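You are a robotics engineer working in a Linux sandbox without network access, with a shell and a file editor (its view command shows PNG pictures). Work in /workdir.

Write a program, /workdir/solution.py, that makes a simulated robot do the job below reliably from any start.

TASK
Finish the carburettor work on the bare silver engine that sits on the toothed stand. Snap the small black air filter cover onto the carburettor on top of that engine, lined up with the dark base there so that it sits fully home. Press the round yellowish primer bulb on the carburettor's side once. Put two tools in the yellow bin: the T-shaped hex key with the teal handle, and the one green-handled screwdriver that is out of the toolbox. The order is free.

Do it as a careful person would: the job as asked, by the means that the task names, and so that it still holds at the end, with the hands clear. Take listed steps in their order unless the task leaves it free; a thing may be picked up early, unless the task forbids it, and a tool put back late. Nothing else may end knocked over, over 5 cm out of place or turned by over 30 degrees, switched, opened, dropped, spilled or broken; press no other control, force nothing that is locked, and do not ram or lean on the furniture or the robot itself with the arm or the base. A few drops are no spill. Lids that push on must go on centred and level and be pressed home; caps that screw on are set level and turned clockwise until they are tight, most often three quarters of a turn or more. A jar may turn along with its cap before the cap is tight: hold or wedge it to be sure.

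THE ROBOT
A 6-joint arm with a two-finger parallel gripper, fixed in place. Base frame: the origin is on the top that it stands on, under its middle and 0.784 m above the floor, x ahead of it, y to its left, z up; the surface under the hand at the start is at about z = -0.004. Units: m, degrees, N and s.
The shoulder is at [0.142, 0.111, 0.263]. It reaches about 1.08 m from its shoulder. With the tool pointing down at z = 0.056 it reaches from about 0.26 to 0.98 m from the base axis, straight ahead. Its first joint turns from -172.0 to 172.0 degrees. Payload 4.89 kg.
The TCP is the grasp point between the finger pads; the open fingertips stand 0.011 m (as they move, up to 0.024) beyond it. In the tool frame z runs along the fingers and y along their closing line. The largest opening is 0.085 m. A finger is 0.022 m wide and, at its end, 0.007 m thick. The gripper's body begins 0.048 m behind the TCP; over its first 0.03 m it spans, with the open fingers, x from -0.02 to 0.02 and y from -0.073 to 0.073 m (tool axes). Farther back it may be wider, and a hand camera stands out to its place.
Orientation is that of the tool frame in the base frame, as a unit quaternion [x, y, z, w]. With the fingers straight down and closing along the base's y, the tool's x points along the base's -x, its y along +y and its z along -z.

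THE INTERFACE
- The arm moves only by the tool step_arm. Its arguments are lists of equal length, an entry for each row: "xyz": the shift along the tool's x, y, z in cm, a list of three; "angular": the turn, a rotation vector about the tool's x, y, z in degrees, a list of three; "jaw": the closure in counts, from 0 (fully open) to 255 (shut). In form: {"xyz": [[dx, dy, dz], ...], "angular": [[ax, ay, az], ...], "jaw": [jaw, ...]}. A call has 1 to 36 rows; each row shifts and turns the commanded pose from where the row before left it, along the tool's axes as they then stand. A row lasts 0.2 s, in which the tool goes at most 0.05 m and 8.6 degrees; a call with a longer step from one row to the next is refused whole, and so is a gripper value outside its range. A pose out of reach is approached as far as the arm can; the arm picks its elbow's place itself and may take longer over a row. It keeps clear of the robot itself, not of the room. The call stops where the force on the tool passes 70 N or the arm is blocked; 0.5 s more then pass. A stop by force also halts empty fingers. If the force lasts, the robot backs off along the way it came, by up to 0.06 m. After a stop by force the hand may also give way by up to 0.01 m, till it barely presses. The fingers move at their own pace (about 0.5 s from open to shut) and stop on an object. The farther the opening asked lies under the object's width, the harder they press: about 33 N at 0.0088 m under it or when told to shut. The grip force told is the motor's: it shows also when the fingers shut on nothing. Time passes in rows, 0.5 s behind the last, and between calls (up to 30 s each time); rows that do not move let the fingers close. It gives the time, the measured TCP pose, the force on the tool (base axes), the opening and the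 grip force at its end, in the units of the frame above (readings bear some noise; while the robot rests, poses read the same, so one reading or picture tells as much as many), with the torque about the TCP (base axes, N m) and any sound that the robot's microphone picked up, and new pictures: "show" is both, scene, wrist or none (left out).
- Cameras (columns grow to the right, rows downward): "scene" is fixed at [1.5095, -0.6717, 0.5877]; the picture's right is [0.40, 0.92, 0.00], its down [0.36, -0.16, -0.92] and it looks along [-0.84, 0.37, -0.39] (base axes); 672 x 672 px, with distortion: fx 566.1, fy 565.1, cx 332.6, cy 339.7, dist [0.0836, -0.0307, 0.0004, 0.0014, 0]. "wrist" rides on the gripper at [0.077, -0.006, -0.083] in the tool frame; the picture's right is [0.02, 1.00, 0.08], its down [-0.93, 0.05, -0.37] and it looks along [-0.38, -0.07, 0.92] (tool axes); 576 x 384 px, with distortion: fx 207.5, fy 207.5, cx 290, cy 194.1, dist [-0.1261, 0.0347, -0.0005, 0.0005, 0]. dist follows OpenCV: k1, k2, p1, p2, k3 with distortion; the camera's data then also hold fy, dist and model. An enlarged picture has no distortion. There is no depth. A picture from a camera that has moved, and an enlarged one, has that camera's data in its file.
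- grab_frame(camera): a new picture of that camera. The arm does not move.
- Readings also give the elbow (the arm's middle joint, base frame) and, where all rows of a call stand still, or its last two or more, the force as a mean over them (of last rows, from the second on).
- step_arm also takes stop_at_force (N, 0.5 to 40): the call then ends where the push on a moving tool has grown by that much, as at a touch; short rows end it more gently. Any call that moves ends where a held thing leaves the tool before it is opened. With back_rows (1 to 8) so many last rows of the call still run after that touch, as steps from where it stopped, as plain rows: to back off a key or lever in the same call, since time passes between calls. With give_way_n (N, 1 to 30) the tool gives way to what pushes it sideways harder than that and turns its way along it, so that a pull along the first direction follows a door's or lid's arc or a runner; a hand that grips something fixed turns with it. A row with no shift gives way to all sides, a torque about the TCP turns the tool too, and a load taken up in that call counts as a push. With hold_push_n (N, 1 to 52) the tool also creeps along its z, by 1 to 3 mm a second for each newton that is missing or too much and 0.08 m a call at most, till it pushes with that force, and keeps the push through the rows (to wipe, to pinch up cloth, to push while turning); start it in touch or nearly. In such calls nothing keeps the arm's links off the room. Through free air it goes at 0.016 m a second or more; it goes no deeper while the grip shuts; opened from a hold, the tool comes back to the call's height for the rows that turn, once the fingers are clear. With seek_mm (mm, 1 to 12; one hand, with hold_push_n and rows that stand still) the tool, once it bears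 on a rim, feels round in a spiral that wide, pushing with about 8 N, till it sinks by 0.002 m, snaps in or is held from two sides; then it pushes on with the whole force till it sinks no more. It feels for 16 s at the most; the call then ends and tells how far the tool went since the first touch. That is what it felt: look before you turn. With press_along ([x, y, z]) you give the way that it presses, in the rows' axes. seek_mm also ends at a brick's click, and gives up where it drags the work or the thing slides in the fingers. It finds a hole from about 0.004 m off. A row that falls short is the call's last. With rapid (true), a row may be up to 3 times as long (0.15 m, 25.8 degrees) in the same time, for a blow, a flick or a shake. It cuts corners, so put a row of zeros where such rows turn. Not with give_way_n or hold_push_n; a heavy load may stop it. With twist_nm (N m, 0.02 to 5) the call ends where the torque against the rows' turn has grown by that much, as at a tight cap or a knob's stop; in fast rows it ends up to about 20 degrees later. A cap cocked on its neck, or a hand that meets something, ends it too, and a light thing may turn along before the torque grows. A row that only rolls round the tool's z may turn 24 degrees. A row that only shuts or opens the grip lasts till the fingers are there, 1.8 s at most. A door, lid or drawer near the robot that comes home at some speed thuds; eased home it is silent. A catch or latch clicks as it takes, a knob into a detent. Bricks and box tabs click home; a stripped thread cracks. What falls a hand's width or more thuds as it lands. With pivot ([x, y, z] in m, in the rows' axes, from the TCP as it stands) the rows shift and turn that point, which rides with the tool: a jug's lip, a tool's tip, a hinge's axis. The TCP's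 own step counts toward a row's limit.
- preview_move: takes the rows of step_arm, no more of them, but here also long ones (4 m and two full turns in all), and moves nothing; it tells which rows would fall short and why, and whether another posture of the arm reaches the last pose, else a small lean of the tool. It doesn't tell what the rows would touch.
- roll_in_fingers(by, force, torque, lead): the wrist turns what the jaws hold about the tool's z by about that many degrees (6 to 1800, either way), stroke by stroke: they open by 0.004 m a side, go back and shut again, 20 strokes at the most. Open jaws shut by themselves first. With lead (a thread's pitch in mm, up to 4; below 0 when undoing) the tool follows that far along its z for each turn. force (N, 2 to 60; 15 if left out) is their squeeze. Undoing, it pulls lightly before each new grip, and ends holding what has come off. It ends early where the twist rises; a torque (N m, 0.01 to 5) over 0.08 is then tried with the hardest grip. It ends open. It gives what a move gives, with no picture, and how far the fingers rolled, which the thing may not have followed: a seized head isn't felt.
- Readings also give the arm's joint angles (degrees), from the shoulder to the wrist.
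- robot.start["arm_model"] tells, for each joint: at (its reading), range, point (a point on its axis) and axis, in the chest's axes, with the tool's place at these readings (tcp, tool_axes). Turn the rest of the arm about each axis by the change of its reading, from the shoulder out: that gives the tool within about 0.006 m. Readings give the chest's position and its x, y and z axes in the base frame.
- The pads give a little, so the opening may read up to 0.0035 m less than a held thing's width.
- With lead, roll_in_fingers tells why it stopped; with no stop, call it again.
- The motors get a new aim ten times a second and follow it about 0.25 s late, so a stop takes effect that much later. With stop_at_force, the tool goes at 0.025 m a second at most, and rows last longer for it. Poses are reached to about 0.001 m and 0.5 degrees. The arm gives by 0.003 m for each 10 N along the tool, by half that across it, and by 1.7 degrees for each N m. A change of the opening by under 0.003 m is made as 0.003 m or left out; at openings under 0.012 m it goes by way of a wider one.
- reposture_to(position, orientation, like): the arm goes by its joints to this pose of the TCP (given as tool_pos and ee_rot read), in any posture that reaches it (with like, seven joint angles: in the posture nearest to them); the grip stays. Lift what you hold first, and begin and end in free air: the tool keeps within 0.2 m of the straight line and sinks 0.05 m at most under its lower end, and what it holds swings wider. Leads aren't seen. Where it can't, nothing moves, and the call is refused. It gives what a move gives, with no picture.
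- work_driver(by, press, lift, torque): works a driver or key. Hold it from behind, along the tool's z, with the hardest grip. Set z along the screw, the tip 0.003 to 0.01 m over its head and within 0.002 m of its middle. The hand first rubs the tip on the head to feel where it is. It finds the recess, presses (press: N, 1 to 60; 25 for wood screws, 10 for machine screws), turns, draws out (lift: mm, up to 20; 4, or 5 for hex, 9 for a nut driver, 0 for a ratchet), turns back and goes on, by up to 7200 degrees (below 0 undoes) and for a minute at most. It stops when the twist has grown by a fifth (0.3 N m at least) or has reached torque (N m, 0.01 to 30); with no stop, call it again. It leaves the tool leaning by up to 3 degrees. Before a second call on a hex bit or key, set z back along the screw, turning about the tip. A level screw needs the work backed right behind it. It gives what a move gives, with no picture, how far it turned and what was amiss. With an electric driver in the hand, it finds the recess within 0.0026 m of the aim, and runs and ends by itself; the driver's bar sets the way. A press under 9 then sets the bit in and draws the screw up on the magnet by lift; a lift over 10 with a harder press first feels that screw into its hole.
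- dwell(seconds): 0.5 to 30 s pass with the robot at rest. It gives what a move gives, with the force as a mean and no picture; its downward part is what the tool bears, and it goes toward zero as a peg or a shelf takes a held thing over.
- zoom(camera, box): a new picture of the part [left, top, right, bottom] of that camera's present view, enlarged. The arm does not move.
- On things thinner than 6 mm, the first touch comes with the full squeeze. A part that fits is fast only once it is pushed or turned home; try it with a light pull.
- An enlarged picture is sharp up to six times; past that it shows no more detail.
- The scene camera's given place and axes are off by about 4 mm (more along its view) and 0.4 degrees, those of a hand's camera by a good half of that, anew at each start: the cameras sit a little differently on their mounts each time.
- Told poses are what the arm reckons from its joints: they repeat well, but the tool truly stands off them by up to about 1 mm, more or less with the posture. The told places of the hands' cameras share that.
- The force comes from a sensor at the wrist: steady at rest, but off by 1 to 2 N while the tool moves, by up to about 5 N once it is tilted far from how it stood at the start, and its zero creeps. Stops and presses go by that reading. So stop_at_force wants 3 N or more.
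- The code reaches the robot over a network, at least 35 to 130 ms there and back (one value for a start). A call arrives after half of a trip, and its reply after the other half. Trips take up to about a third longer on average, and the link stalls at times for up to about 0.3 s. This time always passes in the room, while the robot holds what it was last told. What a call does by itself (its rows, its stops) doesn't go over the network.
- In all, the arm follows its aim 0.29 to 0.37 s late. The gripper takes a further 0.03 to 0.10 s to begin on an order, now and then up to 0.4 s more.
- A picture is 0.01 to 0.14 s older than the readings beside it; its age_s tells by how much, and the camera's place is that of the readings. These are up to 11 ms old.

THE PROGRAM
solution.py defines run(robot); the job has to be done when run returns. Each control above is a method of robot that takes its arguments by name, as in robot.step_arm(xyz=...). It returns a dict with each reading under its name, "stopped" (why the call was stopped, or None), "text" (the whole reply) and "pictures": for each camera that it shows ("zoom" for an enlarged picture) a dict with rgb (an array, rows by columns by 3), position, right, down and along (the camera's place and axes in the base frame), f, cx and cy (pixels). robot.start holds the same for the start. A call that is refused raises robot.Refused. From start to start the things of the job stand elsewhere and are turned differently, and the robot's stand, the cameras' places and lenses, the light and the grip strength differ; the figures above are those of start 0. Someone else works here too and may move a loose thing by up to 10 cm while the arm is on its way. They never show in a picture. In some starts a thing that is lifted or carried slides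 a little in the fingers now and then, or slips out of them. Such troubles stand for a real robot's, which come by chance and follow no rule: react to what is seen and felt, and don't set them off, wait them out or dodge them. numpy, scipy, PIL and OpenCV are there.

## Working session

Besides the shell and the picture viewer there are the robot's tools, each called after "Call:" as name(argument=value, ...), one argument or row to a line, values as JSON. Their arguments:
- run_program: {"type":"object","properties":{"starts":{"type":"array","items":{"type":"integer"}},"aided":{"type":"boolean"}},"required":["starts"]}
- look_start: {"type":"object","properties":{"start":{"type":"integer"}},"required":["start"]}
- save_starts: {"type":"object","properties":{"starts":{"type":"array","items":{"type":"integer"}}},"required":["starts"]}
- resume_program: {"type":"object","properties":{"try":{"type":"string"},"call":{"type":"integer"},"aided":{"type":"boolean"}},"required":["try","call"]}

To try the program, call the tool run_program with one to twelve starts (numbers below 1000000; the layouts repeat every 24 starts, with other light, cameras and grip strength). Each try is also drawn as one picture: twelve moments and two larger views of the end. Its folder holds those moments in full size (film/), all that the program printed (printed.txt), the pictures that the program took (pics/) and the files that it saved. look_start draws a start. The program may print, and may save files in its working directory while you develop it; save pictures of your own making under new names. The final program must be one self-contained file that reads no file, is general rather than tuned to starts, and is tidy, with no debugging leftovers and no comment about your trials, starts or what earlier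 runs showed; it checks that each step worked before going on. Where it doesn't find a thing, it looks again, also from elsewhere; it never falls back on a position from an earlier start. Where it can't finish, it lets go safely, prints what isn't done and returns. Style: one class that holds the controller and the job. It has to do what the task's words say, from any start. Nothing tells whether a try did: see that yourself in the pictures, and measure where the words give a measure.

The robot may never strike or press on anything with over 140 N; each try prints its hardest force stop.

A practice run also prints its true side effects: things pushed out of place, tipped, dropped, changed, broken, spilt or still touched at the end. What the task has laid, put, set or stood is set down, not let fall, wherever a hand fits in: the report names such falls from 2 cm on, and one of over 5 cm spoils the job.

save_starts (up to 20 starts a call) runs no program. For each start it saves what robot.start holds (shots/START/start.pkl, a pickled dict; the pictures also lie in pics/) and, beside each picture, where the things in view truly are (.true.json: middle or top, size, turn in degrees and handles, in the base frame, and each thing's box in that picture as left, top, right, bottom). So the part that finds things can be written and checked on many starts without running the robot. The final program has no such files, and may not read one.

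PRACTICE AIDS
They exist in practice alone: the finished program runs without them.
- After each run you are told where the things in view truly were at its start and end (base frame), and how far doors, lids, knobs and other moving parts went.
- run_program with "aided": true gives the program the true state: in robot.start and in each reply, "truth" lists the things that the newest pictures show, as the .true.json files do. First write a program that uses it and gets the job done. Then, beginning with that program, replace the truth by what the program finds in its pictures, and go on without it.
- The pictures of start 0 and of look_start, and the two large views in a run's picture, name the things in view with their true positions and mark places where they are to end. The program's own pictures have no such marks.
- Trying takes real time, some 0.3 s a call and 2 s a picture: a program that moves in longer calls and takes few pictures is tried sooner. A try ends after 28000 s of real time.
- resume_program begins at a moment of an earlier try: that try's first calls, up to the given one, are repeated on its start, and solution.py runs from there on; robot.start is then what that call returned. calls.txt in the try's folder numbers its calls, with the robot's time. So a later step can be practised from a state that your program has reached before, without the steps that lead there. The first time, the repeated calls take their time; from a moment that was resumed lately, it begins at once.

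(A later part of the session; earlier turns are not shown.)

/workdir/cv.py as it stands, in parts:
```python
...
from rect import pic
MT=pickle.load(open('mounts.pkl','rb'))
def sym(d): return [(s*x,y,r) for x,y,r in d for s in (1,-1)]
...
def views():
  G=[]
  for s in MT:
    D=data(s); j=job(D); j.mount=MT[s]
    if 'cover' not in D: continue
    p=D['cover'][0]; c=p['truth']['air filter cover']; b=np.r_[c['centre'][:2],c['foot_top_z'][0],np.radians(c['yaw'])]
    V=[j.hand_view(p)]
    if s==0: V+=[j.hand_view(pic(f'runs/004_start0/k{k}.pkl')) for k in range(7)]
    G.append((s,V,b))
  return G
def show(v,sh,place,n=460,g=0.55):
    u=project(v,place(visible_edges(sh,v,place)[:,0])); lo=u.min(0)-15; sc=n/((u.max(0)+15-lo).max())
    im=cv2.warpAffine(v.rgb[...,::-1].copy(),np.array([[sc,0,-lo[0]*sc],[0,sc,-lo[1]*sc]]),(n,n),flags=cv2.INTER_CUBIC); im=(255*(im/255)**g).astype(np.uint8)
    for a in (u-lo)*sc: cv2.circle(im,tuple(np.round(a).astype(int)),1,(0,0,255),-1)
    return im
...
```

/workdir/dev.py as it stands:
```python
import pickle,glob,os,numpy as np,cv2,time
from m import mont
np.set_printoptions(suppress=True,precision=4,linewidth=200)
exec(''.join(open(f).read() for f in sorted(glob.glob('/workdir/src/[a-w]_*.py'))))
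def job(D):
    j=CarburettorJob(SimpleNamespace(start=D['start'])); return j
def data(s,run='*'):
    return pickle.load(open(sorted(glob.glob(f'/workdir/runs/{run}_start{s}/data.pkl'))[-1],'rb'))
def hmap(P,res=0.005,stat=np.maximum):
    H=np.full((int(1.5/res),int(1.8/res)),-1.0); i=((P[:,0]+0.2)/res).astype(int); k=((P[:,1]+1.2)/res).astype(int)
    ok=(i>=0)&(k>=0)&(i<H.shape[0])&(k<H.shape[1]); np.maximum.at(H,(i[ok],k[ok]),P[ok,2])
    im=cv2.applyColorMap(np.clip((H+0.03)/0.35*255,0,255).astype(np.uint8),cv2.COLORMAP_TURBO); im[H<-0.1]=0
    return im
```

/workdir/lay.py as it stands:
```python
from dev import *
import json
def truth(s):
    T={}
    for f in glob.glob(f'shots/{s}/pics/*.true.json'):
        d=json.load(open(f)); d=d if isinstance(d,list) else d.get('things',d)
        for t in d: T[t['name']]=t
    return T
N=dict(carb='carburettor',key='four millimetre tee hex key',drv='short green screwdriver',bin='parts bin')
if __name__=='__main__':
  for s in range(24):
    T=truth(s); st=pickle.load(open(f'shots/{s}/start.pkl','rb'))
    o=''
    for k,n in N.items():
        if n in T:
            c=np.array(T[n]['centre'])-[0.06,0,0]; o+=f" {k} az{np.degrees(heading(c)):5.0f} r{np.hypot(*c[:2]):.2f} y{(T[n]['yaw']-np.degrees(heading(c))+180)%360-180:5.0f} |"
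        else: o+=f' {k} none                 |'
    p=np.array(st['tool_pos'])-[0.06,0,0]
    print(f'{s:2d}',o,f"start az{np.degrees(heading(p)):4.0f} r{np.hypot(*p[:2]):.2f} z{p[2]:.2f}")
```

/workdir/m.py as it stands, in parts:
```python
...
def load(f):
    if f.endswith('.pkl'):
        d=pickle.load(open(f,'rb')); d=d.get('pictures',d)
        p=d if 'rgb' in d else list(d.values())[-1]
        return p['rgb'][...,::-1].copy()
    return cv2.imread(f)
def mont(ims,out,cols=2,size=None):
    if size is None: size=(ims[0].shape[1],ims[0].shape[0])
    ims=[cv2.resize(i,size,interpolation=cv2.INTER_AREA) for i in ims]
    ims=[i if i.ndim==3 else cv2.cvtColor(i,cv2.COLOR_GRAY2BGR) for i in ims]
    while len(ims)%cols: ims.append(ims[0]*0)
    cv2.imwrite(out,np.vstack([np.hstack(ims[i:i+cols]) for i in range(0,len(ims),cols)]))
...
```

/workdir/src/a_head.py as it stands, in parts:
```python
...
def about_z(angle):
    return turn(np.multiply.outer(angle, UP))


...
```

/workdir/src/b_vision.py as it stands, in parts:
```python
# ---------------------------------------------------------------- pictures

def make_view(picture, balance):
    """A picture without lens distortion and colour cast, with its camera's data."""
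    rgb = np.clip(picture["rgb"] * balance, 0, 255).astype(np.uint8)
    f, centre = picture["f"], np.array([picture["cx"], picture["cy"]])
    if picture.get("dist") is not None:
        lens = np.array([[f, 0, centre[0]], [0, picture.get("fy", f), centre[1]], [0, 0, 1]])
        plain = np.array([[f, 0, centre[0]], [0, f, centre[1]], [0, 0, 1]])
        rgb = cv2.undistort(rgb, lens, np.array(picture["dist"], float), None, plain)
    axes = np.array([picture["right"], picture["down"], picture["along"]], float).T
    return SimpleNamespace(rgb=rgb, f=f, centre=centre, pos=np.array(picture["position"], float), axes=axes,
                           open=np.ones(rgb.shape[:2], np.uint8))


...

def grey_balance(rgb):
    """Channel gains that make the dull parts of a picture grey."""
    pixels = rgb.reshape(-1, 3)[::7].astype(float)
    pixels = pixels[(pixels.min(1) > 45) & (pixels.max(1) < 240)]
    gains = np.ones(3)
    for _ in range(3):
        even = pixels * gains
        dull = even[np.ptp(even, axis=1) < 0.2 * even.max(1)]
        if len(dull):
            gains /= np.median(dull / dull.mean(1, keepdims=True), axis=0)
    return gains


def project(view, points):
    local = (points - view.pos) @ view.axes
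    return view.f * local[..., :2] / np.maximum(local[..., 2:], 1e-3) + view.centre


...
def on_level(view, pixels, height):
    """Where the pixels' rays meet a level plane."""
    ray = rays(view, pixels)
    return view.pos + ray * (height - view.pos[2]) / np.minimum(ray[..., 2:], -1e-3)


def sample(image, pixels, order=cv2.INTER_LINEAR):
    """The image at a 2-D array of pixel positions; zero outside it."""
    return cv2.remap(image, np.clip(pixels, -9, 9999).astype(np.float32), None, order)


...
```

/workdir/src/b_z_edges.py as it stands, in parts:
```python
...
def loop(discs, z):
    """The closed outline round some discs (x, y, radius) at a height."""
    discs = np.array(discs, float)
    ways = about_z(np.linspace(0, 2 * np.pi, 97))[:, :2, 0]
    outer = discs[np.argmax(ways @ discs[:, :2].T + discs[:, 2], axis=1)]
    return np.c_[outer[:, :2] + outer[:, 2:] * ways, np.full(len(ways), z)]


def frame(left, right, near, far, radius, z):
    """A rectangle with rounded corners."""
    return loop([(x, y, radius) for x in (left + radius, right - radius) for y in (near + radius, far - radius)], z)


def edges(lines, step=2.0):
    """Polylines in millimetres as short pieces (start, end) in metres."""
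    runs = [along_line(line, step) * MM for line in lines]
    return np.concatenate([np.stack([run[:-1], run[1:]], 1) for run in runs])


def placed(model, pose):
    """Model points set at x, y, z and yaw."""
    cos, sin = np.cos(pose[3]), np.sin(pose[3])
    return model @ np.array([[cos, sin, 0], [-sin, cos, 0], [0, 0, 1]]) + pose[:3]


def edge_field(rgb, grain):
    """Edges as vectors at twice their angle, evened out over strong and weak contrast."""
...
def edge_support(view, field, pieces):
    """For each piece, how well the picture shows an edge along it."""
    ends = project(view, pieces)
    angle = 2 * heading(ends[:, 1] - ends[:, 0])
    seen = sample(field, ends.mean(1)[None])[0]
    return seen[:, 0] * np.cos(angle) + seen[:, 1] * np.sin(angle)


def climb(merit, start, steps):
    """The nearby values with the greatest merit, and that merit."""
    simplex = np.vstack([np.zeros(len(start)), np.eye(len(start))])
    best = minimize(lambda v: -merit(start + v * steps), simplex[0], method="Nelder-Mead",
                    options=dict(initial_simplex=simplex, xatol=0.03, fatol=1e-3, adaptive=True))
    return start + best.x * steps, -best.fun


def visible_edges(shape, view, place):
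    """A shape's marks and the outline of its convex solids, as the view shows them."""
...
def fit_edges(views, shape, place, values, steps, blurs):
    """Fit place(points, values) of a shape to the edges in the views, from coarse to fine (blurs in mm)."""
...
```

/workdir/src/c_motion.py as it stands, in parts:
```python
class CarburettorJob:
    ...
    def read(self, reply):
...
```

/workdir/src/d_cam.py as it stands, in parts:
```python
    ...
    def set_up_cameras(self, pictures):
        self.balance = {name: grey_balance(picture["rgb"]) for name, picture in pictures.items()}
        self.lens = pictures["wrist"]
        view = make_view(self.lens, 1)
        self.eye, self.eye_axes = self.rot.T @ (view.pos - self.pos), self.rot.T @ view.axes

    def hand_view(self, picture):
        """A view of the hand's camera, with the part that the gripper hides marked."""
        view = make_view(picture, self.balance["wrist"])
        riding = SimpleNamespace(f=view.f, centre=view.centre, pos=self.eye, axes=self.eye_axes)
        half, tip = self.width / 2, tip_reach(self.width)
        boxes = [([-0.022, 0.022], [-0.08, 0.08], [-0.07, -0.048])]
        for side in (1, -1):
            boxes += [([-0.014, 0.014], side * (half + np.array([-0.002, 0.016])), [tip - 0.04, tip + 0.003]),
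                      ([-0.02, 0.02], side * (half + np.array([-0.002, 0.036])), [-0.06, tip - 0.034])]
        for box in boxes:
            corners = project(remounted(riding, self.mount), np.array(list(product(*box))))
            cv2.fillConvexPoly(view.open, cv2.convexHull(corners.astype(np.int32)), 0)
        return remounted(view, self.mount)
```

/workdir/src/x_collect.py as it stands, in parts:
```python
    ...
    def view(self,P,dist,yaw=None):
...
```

View /workdir/v/a.png

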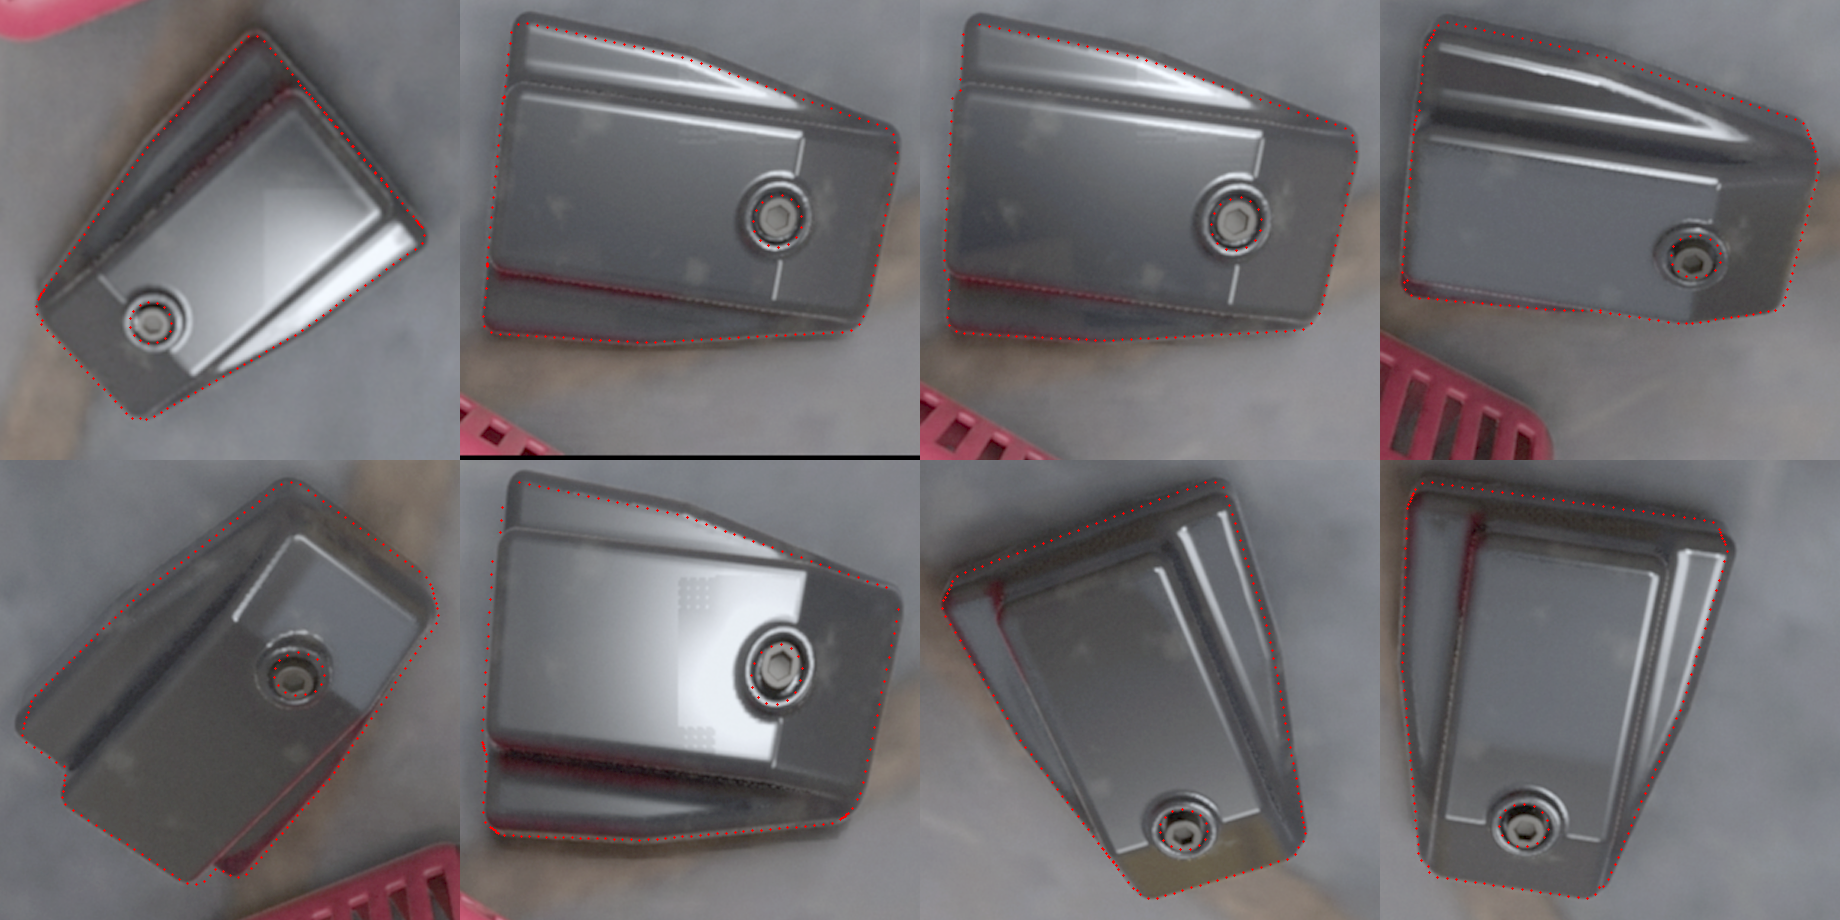

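```bash
cd /workdir && cat > t.py <<'E'
from cv import *
def cover(p,marks=True):
    O=np.c_[p[:12].reshape(6,2),[3]*6]; h,l,r,y0,y1,top,h2=p[12:19]
    base=np.vstack([loop(O,0),loop(O,h-2),loop(O-[0,0,2],h)])
    blk=np.vstack([frame(l,r,O[2,1]-3,y1,3,h2),frame(l,r,y0,y1,3,top-2),frame(l+2,r-2,y0,y1-2,1,top)])
    return SimpleNamespace(solids=[base[::3],blk[::3]],marks=edges([loop([p[19:22]],p[22])]) if marks else np.zeros((0,2,3)))
p=np.array([28.5,37.2,26,4,17.5,-37.5,-17.5,-37.5,-25.2,4,-27.7,37.2,13,-18,18,-21,39.5,25.4,14.3,0,-18.5,4.8,25])
G=views(); X=[b for s,V,b in G]
for it in range(3):
    T=[]
    for (s,V,b),x in zip(G,X): T+=[(v,edge_field(v.rgb,max(.7,(0.0005 if it else 0.0008)*v.f/np.linalg.norm(v.pos-x[:3]))),x,2 if s==0 else 1) for v in V]
    def m(q):
        sh=cover(q,False); return np.mean([w*edge_support(v,f,placed(visible_edges(sh,v,lambda a:placed(a,x)),x)).mean() for v,f,x,w in T])
    for i in list(range(19))*2:
        d=np.eye(23)[i]*0.5; a,b0,c=m(p-d),m(p),m(p+d); cur=2*b0-a-c
        p=p+d*(np.clip((c-a)/(2*cur),-1.5,1.5) if cur>0 else np.sign(c-a))
    r,m2=climb(lambda r:np.mean([edge_support(v,f,placed(edges([loop([r[:3]],r[3])],1),x)).mean() for v,f,x,w in T]),p[19:],0.5); p[19:]=r
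    print(p.round(1),m(p),m2)
    X=[];E=[]
    for s,V,b in G:
        x,mm=fit_edges(V,cover(p,False),lambda q,x:placed(q,np.insert(x,2,b[2])),b[[0,1,3]],[1,1,25],[1.2,0.7,0.4]); x=np.insert(x,2,b[2]); X.append(x)
        E.append([*((x-b)[:3]@about_z(b[3])*1000)[:2],np.degrees(x-b)[3],mm])
    print(np.mean(E,0),np.std(E,0))
mont([show(v,cover(p),lambda a:placed(a,x)) for v,f,x,w in T[:8]],'v/a.png',4)
E
time python t.py
```

```text
[ 28.   37.6  25.4   3.1  17.9 -38.3 -17.1 -38.  -26.2   3.8 -28.4  37.1  13.2 -18.2  17.8 -22.2  38.7  26.   13.7   0.1 -18.2   5.4  28.1] 1.7104028711251087 0.9026913275103172
[ 0.2112  0.117  -0.3441  1.3462] [0.743  0.6233 0.354  0.0919]
[ 28.3  37.7  25.4   2.1  17.2 -38.4 -17.  -39.  -26.1   4.7 -28.6  37.1  13.1 -18.1  18.  -22.7  38.6  26.1  13.5   0.3 -18.3   5.3  27.6] 1.8340047746332775 1.1855292194059885
[ 0.2826  0.0802 -0.2302  1.4291] [0.7693 0.6124 0.3419 0.1254]
[ 28.4  37.6  25.5   2.6  17.1 -38.4 -16.9 -38.8 -26.3   5.  -28.6  37.2  13.2 -18.1  17.9 -23.1  38.6  26.3  13.4   0.2 -18.3   5.3  27.7] 1.8492526586917672 1.1886959654909857
[ 0.2934  0.0545 -0.2155  1.4373] [0.7755 0.6203 0.3485 0.1327]
real	0m16.116s
user	0m16.189s
sys	0m0.156s
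```

```bash
cd /workdir && cat > t.py <<'E'
from lay import *
MT=pickle.load(open('mounts.pkl','rb'))
ims=[]
for n,k in (('key','key'),('driver','drv')):
  for s in (0,3,5,10,18,20,21,23):
    D=data(s); j=job(D); j.mount=MT[s]
    p=D[n][0]; c=p['truth'][N[k]]; b=np.r_[c['centre'][:2],c['foot_top_z'][0],np.radians(c['yaw'])]
    v=j.hand_view(p)
    g=np.dstack([*np.meshgrid(np.arange(-225,225)*4e-4,-np.arange(-125,125)*4e-4),np.zeros((250,450))+0.008])
    im=sample(v.rgb,project(v,placed(g,b)))[...,::-1].copy()
    for x in range(0,450,25):
        for y in range(0,250,25): cv2.circle(im,(x,y),1 if (x,y)!=(225,125) else 2,(0,0,255),-1)
    cv2.putText(im,f"{s} {((v.pos-b[:3])@about_z(b[3])).round(2)} {c['tilt']}",(5,15),0,0.5,(0,255,255),1); ims.append(im)
mont(ims,'v/a.png',4)
E
python t.py
```

```text
(no output)
```

View /workdir/v/a.png

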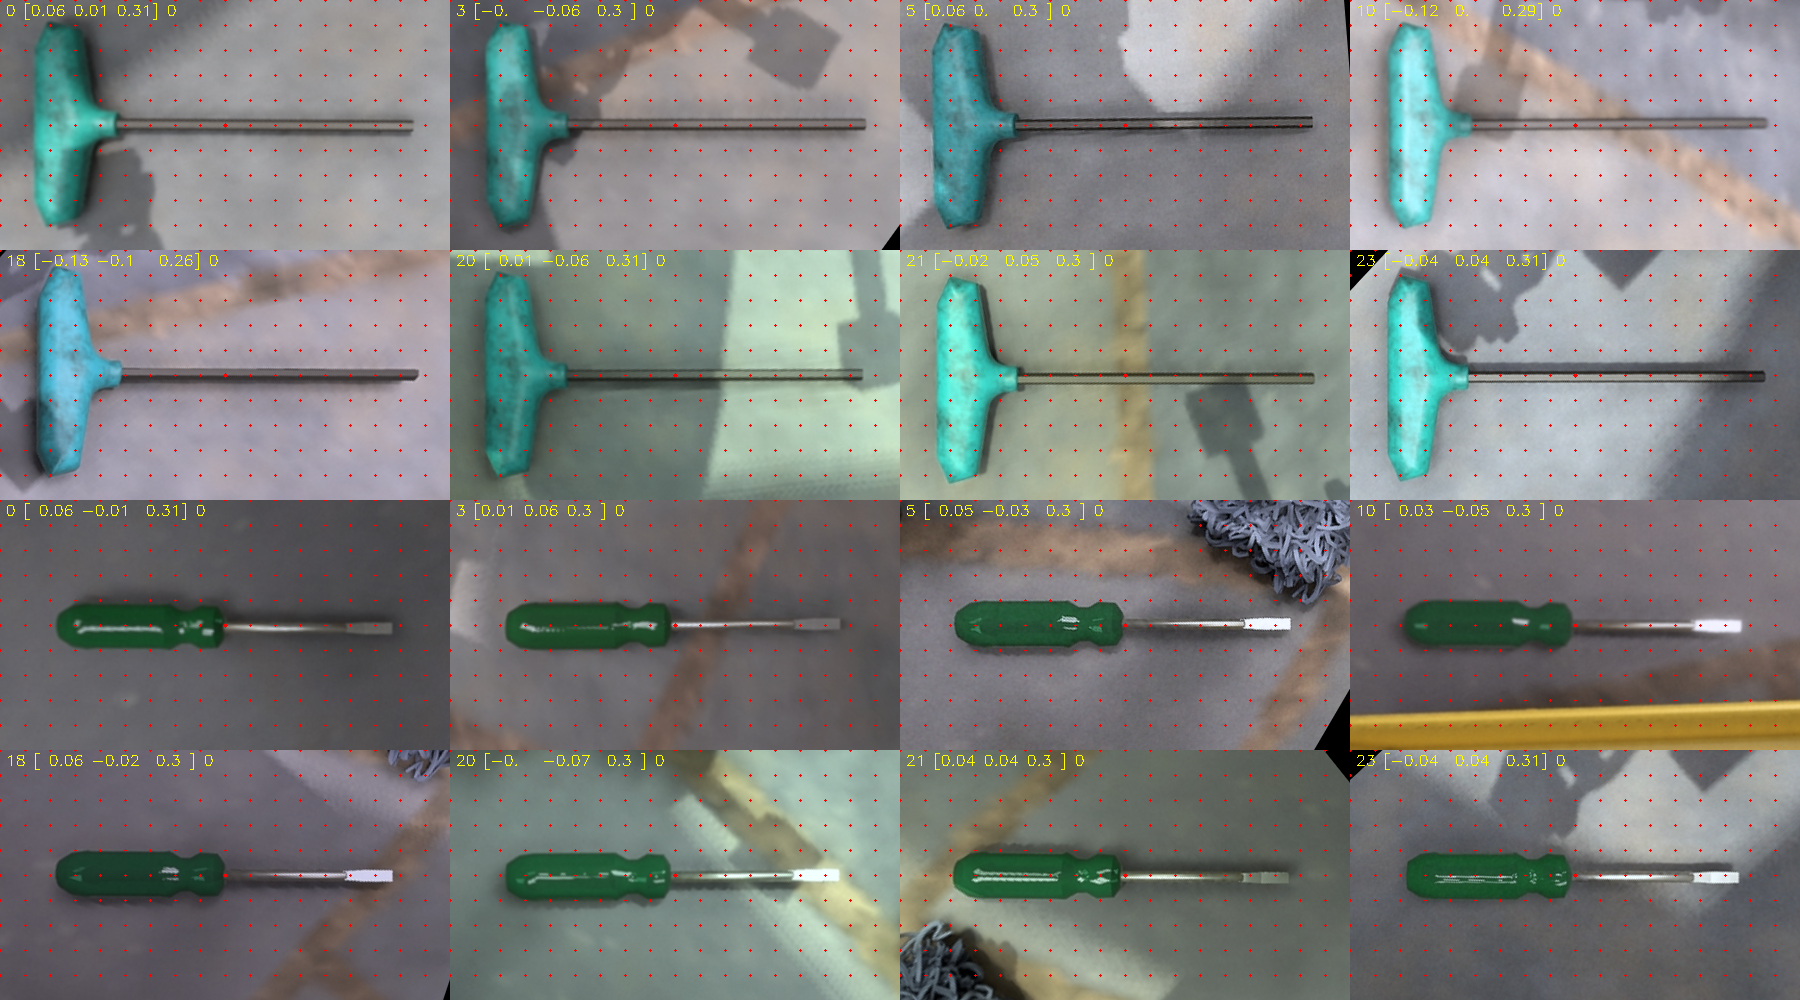

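```bash
cd /workdir && cat > t.py <<'E'
from lay import *
MT=pickle.load(open('mounts.pkl','rb'))
def hsv(c): h=cv2.cvtColor(np.float32(c)[None,None]/255,cv2.COLOR_RGB2HSV)[0,0]; return f'{h[0]:4.0f} {h[1]:.2f} {h[2]:.2f}'
for s in MT:
    D=data(s); j=job(D); j.mount=MT[s]; b0=j.balance['wrist']; j.balance['wrist']=1
    B=np.array([grey_balance(p[0]['rgb']) for p in D['survey']]); o=f'{s:2d} {b0.round(2)} {B.mean(0).round(2)} {B.std(0).max():.2f}'
    for n,k,pts in (('key','key',[(-.066,y,.009) for y in np.linspace(-.03,.03,20)]),('driver','drv',[(x,y,.008) for x in np.linspace(-.06,-.025,10) for y in (-.005,.005)]),('bin','bin',[(x,y,.05) for x in (-.05,0,.05) for y in (-.05,0,.05)])):
        p=D[n][0]; c=p['truth'][N[k]]; b=np.r_[c['centre'][:2],c['foot_top_z'][0],np.radians(c['yaw'])]
        v=j.hand_view(p); col=np.median(sample(v.rgb,project(v,placed(np.array(pts),b))[None])[0],0)
        o+=f' | {hsv(col)} : {hsv(col*B.mean(0))}'
    print(o)
E
python t.py
```

```text
 0 [0.94 1.   1.06] [0.92 1.   1.09] 0.03 |  166 0.43 0.62 :  178 0.47 0.62 |  135 0.68 0.27 :  140 0.70 0.27 |   39 0.66 0.65 :   42 0.60 0.60
 1 [0.95 1.05 1.  ] [0.92 1.05 1.05] 0.02 |  180 0.36 0.80 :  179 0.44 0.84 |  142 0.60 0.28 :  144 0.65 0.30 |   42 0.57 0.74 :   53 0.51 0.68
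 2 [0.95 1.01 1.05] [0.93 1.01 1.07] 0.02 |  178 0.34 0.96 :  187 0.41 1.02 |  134 0.58 0.30 :  139 0.61 0.30 |   60 0.30 1.00 :   77 0.25 1.01
 3 [0.95 0.99 1.06] [0.95 0.99 1.07] 0.01 |  169 0.43 0.56 :  180 0.45 0.55 |  130 0.57 0.29 :  136 0.58 0.29 |   44 0.71 0.71 :   46 0.68 0.68
 5 [0.95 0.99 1.09] [0.97 0.99 1.03] 0.01 |  173 0.41 0.58 :  179 0.42 0.58 |  136 0.58 0.34 :  139 0.59 0.33 |   43 0.71 0.73 :   44 0.69 0.71
 8 [0.98 0.96 1.07] [0.98 0.96 1.07] 0.01 |  162 0.37 0.96 :  178 0.36 0.93 |  134 0.69 0.33 :  138 0.68 0.31 |   42 0.76 0.73 :   41 0.74 0.71
10 [0.95 1.   1.04] [0.97 1.01 1.03] 0.02 |  177 0.27 0.92 :  181 0.30 0.93 |  138 0.53 0.28 :  141 0.55 0.28 |   41 0.64 0.83 :   43 0.62 0.80
13 [0.97 1.   1.04] [0.96 1.   1.05] 0.03 |  164 0.41 0.71 :  171 0.43 0.71 |  138 0.59 0.28 :  142 0.61 0.28 |   47 0.60 0.56 :   50 0.56 0.54
16 [0.92 0.99 1.08] [0.91 1.   1.12] 0.03 |  168 0.45 0.74 :  183 0.50 0.75 |  136 0.58 0.40 :  146 0.61 0.40 |   41 0.73 0.85 :   45 0.67 0.77
18 [0.98 0.99 1.04] [0.97 0.99 1.05] 0.01 |  192 0.43 0.82 :  197 0.47 0.85 |  147 0.57 0.24 :  151 0.58 0.24 |   44 0.65 0.73 :   45 0.62 0.71
20 [0.95 1.04 1.03] [0.95 1.04 1.03] 0.02 |  175 0.55 0.50 :  174 0.59 0.52 |  143 0.62 0.32 :  144 0.66 0.33 |   52 0.62 0.75 :   61 0.59 0.72
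21 [0.95 1.01 1.04] [0.95 1.01 1.05] 0.02 |  164 0.44 0.90 :  170 0.48 0.91 |  138 0.64 0.34 :  142 0.66 0.34 |   48 0.58 0.83 :   54 0.53 0.78
22 [0.95 1.02 1.03] [0.93 1.02 1.05] 0.04 |  166 0.47 0.90 :  171 0.52 0.92 |  138 0.59 0.31 :  142 0.62 0.32 |   59 0.21 1.00 :   87 0.18 1.02
23 [0.94 1.01 1.07] [0.91 1.01 1.11] 0.01 |  169 0.37 0.93 :  184 0.45 0.96 |  136 0.67 0.33 :  142 0.70 0.33 |   43 0.87 0.60 :   48 0.84 0.54
```

```bash
cd /workdir && python - <<'E'
s=open('src/b_vision.py').read()
a=s.index('def grey_balance'); b=s.index('def project')
s=s[:a]+'''def coloured(rgb, colour):
    """Which pixels lie within a range of hue and over a least saturation."""
    hue, saturation, value = cv2.split(cv2.cvtColor(rgb.astype(np.float32), cv2.COLOR_RGB2HSV))
    return (hue > colour[0]) & (hue < colour[1]) & (saturation > colour[2]) & (saturation * value > 11)


'''+s[b:]
s=s.replace('''def make_view(picture, balance):
    """A picture without lens distortion and colour cast, with its camera's data."""
    rgb = np.clip(picture["rgb"] * balance, 0, 255).astype(np.uint8)
''','''def make_view(picture):
    """A picture without lens distortion, with its camera's data."""
    rgb = np.ascontiguousarray(picture["rgb"], np.uint8)
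''')
open('src/b_vision.py','w').write(s)
s=open('src/d_cam.py').read()
s=s.replace('''        self.balance = {name: grey_balance(picture["rgb"]) for name, picture in pictures.items()}\n''','').replace('make_view(self.lens, 1)','make_view(self.lens)').replace('make_view(picture, self.balance["wrist"])','make_view(picture)')
open('src/d_cam.py','w').write(s)
E
cat > t.py <<'E'
from lay import *
MT=pickle.load(open('mounts.pkl','rb'))
COL=dict(key=(152,205,0.2),drv=(110,160,0.33),bin=(34,62,0.5))
def patches(view,colour,height):
    mask=cv2.morphologyEx((coloured(view.rgb,colour)&(view.open>0)).astype(np.uint8),cv2.MORPH_CLOSE,np.ones((3,3)))
    n,lab,st,_=cv2.connectedComponentsWithStats(mask)
    for i in np.flatnonzero(st[:,4]>=14)[1:]:
        p=on_level(view,np.argwhere(lab==i)[:,::-1],height)
        yield p.mean(0),np.sqrt(12*abs(np.linalg.eigvalsh(np.cov(p[:,:2].T)))),st[i,4]
for s in MT:
    D=data(s); j=job(D); j.mount=MT[s]; T=D['truth']; tab=T['parts bin']['foot_top_z'][0]
    V=[make_view(D['start']['pictures']['scene'])]+[j.hand_view(p[0]) for p in D['survey']]
    for k in ('key','drv'):
        c=np.array(T[N[k]]['centre']); g='';bad=[]
        for i,v in enumerate(V):
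            for m,sz,n in patches(v,COL[k],tab+0.009):
                if np.linalg.norm(m-c)<0.09: g+=f' {i}:{sz[1]*1000:.0f}x{sz[0]*1000:.0f}'
                elif np.hypot(*m[:2])<1.3 and 0.035<sz[1]<0.12 and 0.008<sz[0]<0.05: bad.append(f'{i}:({m[0]:.2f},{m[1]:.2f})')
        print(s,k,g,'  BAD',len(bad),*bad[:6])
E
python t.py
```

```text
0 key  0:86x27 2:72x33 3:71x30 4:71x27 5:72x30   BAD 2 4:(0.84,0.65) 6:(0.12,-0.85)
0 drv  0:77x17 1:29x13 2:14x12 5:43x15 6:56x15   BAD 2 0:(-0.34,-0.84) 6:(0.12,-0.85)
1 key  0:77x34 2:73x26 3:69x24 4:69x24 5:73x28   BAD 3 0:(0.16,-0.83) 2:(0.30,-0.88) 6:(0.28,-0.83)
1 drv  0:66x16 1:36x12 2:33x10 3:46x13 4:29x14 4:14x8 5:49x13 6:53x17   BAD 1 0:(-0.11,-0.90)
2 key  0:74x35 2:76x28 3:71x24 4:72x28   BAD 3 3:(0.36,-0.83) 5:(0.34,-0.79) 6:(0.38,-0.76)
2 drv  0:72x20 4:46x8 5:34x10   BAD 1 5:(0.12,-0.82)
3 key  0:79x27 1:74x29 2:72x33 5:73x33 6:72x27   BAD 1 2:(0.59,0.34)
3 drv  0:61x23 1:57x11 2:53x13 5:14x4 6:57x14   BAD 5 2:(0.59,0.34) 2:(0.80,0.56) 3:(0.59,0.31) 3:(0.80,0.53) 4:(0.77,0.52)
5 key  0:80x34 1:72x28 2:74x32 5:73x33 6:71x27   BAD 2 2:(0.50,0.44) 3:(0.50,0.42)
5 drv  0:75x16 1:56x15 2:53x15 3:60x16 6:33x9   BAD 4 2:(0.50,0.44) 2:(0.66,0.58) 3:(0.50,0.42) 4:(0.60,0.61)
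8 key  0:78x31 1:70x29 2:71x29 5:73x27 6:69x25   BAD 3 2:(0.42,0.55) 3:(0.42,0.52) 4:(0.39,0.51)
8 drv  0:67x20 1:59x17 2:60x19 3:26x14 6:62x16   BAD 13 0:(0.70,0.87) 0:(0.73,-0.70) 1:(0.74,-0.71) 2:(0.42,0.55) 2:(0.58,0.70) 2:(0.74,-0.70)
10 key  0:73x38 1:69x32 2:70x30 3:74x30 4:74x28 5:69x27 6:71x27   BAD 1 3:(0.65,0.03)
10 drv  0:70x20 1:50x11 2:53x10 3:45x10   BAD 2 3:(0.89,0.12) 3:(0.95,0.08)
13 key  0:75x28 1:74x27 3:81x28 5:73x29 6:73x28   BAD 2 2:(0.26,0.68) 3:(0.27,0.66)
13 drv  0:69x16 1:56x15 2:50x15 3:12x10 5:61x16 6:60x16   BAD 8 0:(0.15,0.65) 3:(0.26,0.68) 3:(0.20,0.91) 3:(0.25,0.97) 4:(0.17,0.88) 4:(0.32,0.69)
16 key  0:78x42 1:72x28 2:70x26 3:70x26   BAD 1 6:(0.15,-0.83)
16 drv  0:70x16 1:55x11 2:44x12 3:45x11 4:52x15 5:18x8   BAD 3 2:(0.47,0.07) 3:(0.47,0.07) 6:(0.15,-0.83)
18 key  0:82x26 1:73x36 2:75x39 5:75x36 6:74x31   BAD 5 0:(0.77,-0.21) 1:(0.70,-0.22) 2:(0.67,-0.23) 3:(0.65,-0.25) 4:(0.62,-0.23)
18 drv  0:65x21 1:63x14 2:60x13 3:59x15 5:59x15 6:60x15   BAD 14 0:(1.03,-0.21) 1:(0.70,-0.22) 2:(0.69,-0.22) 2:(0.92,-0.18) 2:(0.98,-0.23) 3:(0.67,-0.24)
20 key  0:79x26 1:71x30 2:71x32 5:57x30 6:72x26   BAD 2 2:(0.55,0.37) 3:(0.56,0.34)
20 drv  0:28x20 1:30x14 2:50x12 3:56x12 5:54x15 6:57x14   BAD 7 0:(0.76,0.80) 2:(0.64,0.60) 2:(0.72,0.62) 3:(0.72,0.59) 4:(0.62,0.56) 4:(0.66,0.51)
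21 key  0:79x32 2:74x31 3:71x31 4:71x26 5:30x8   BAD 4 0:(0.05,-0.81) 1:(0.19,-0.90) 2:(0.17,-0.92) 6:(0.16,-0.87)
21 drv  0:60x25 2:22x13 3:58x13 4:61x17 5:61x16   BAD 8 0:(0.05,-0.81) 1:(-0.07,-0.96) 1:(0.19,-0.89) 6:(-0.06,-0.85) 6:(0.12,-0.79) 6:(-0.08,-0.92)
22 key  0:80x50 3:74x28   BAD 1 0:(-0.13,-0.88)
22 drv  0:70x26 3:52x14 4:40x17   BAD 4 5:(0.01,-0.84) 5:(0.24,-0.84) 6:(0.39,-0.75) 6:(0.28,-0.82)
23 key  0:76x45 1:70x25 2:71x26   BAD 0
23 drv  1:59x14 2:61x14 3:62x15 5:30x15 6:20x16   BAD 0
```

```bash
cd /workdir && cat > t.py <<'E'
from lay import *
from cv import show
MT=pickle.load(open('mounts.pkl','rb'))
ims=[]
box=SimpleNamespace(solids=[],marks=edges([frame(-500,500,-500,500,1,z) for z in (0,1000)],30))
for s in (0,3,10,22,20,21):
    D=data(s); j=job(D); j.mount=MT[s]
    c=D['truth'][N['bin']]; b=np.r_[c['centre'][:2],c['foot_top_z'][0],np.radians(c['yaw'])]; print(c['size'])
    for v in (j.hand_view(D['bin'][0]),make_view(D['start']['pictures']['scene'])):
        ims.append(show(v,box,lambda p:placed(p*c['size'],b),470,1))
mont(ims,'v/a.png',4)
E
python t.py
```

```text
[0.148, 0.254, 0.119]
[0.162, 0.223, 0.122]
[0.142, 0.236, 0.118]
[0.139, 0.253, 0.134]
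[0.149, 0.249, 0.122]
[0.154, 0.24, 0.126]
```

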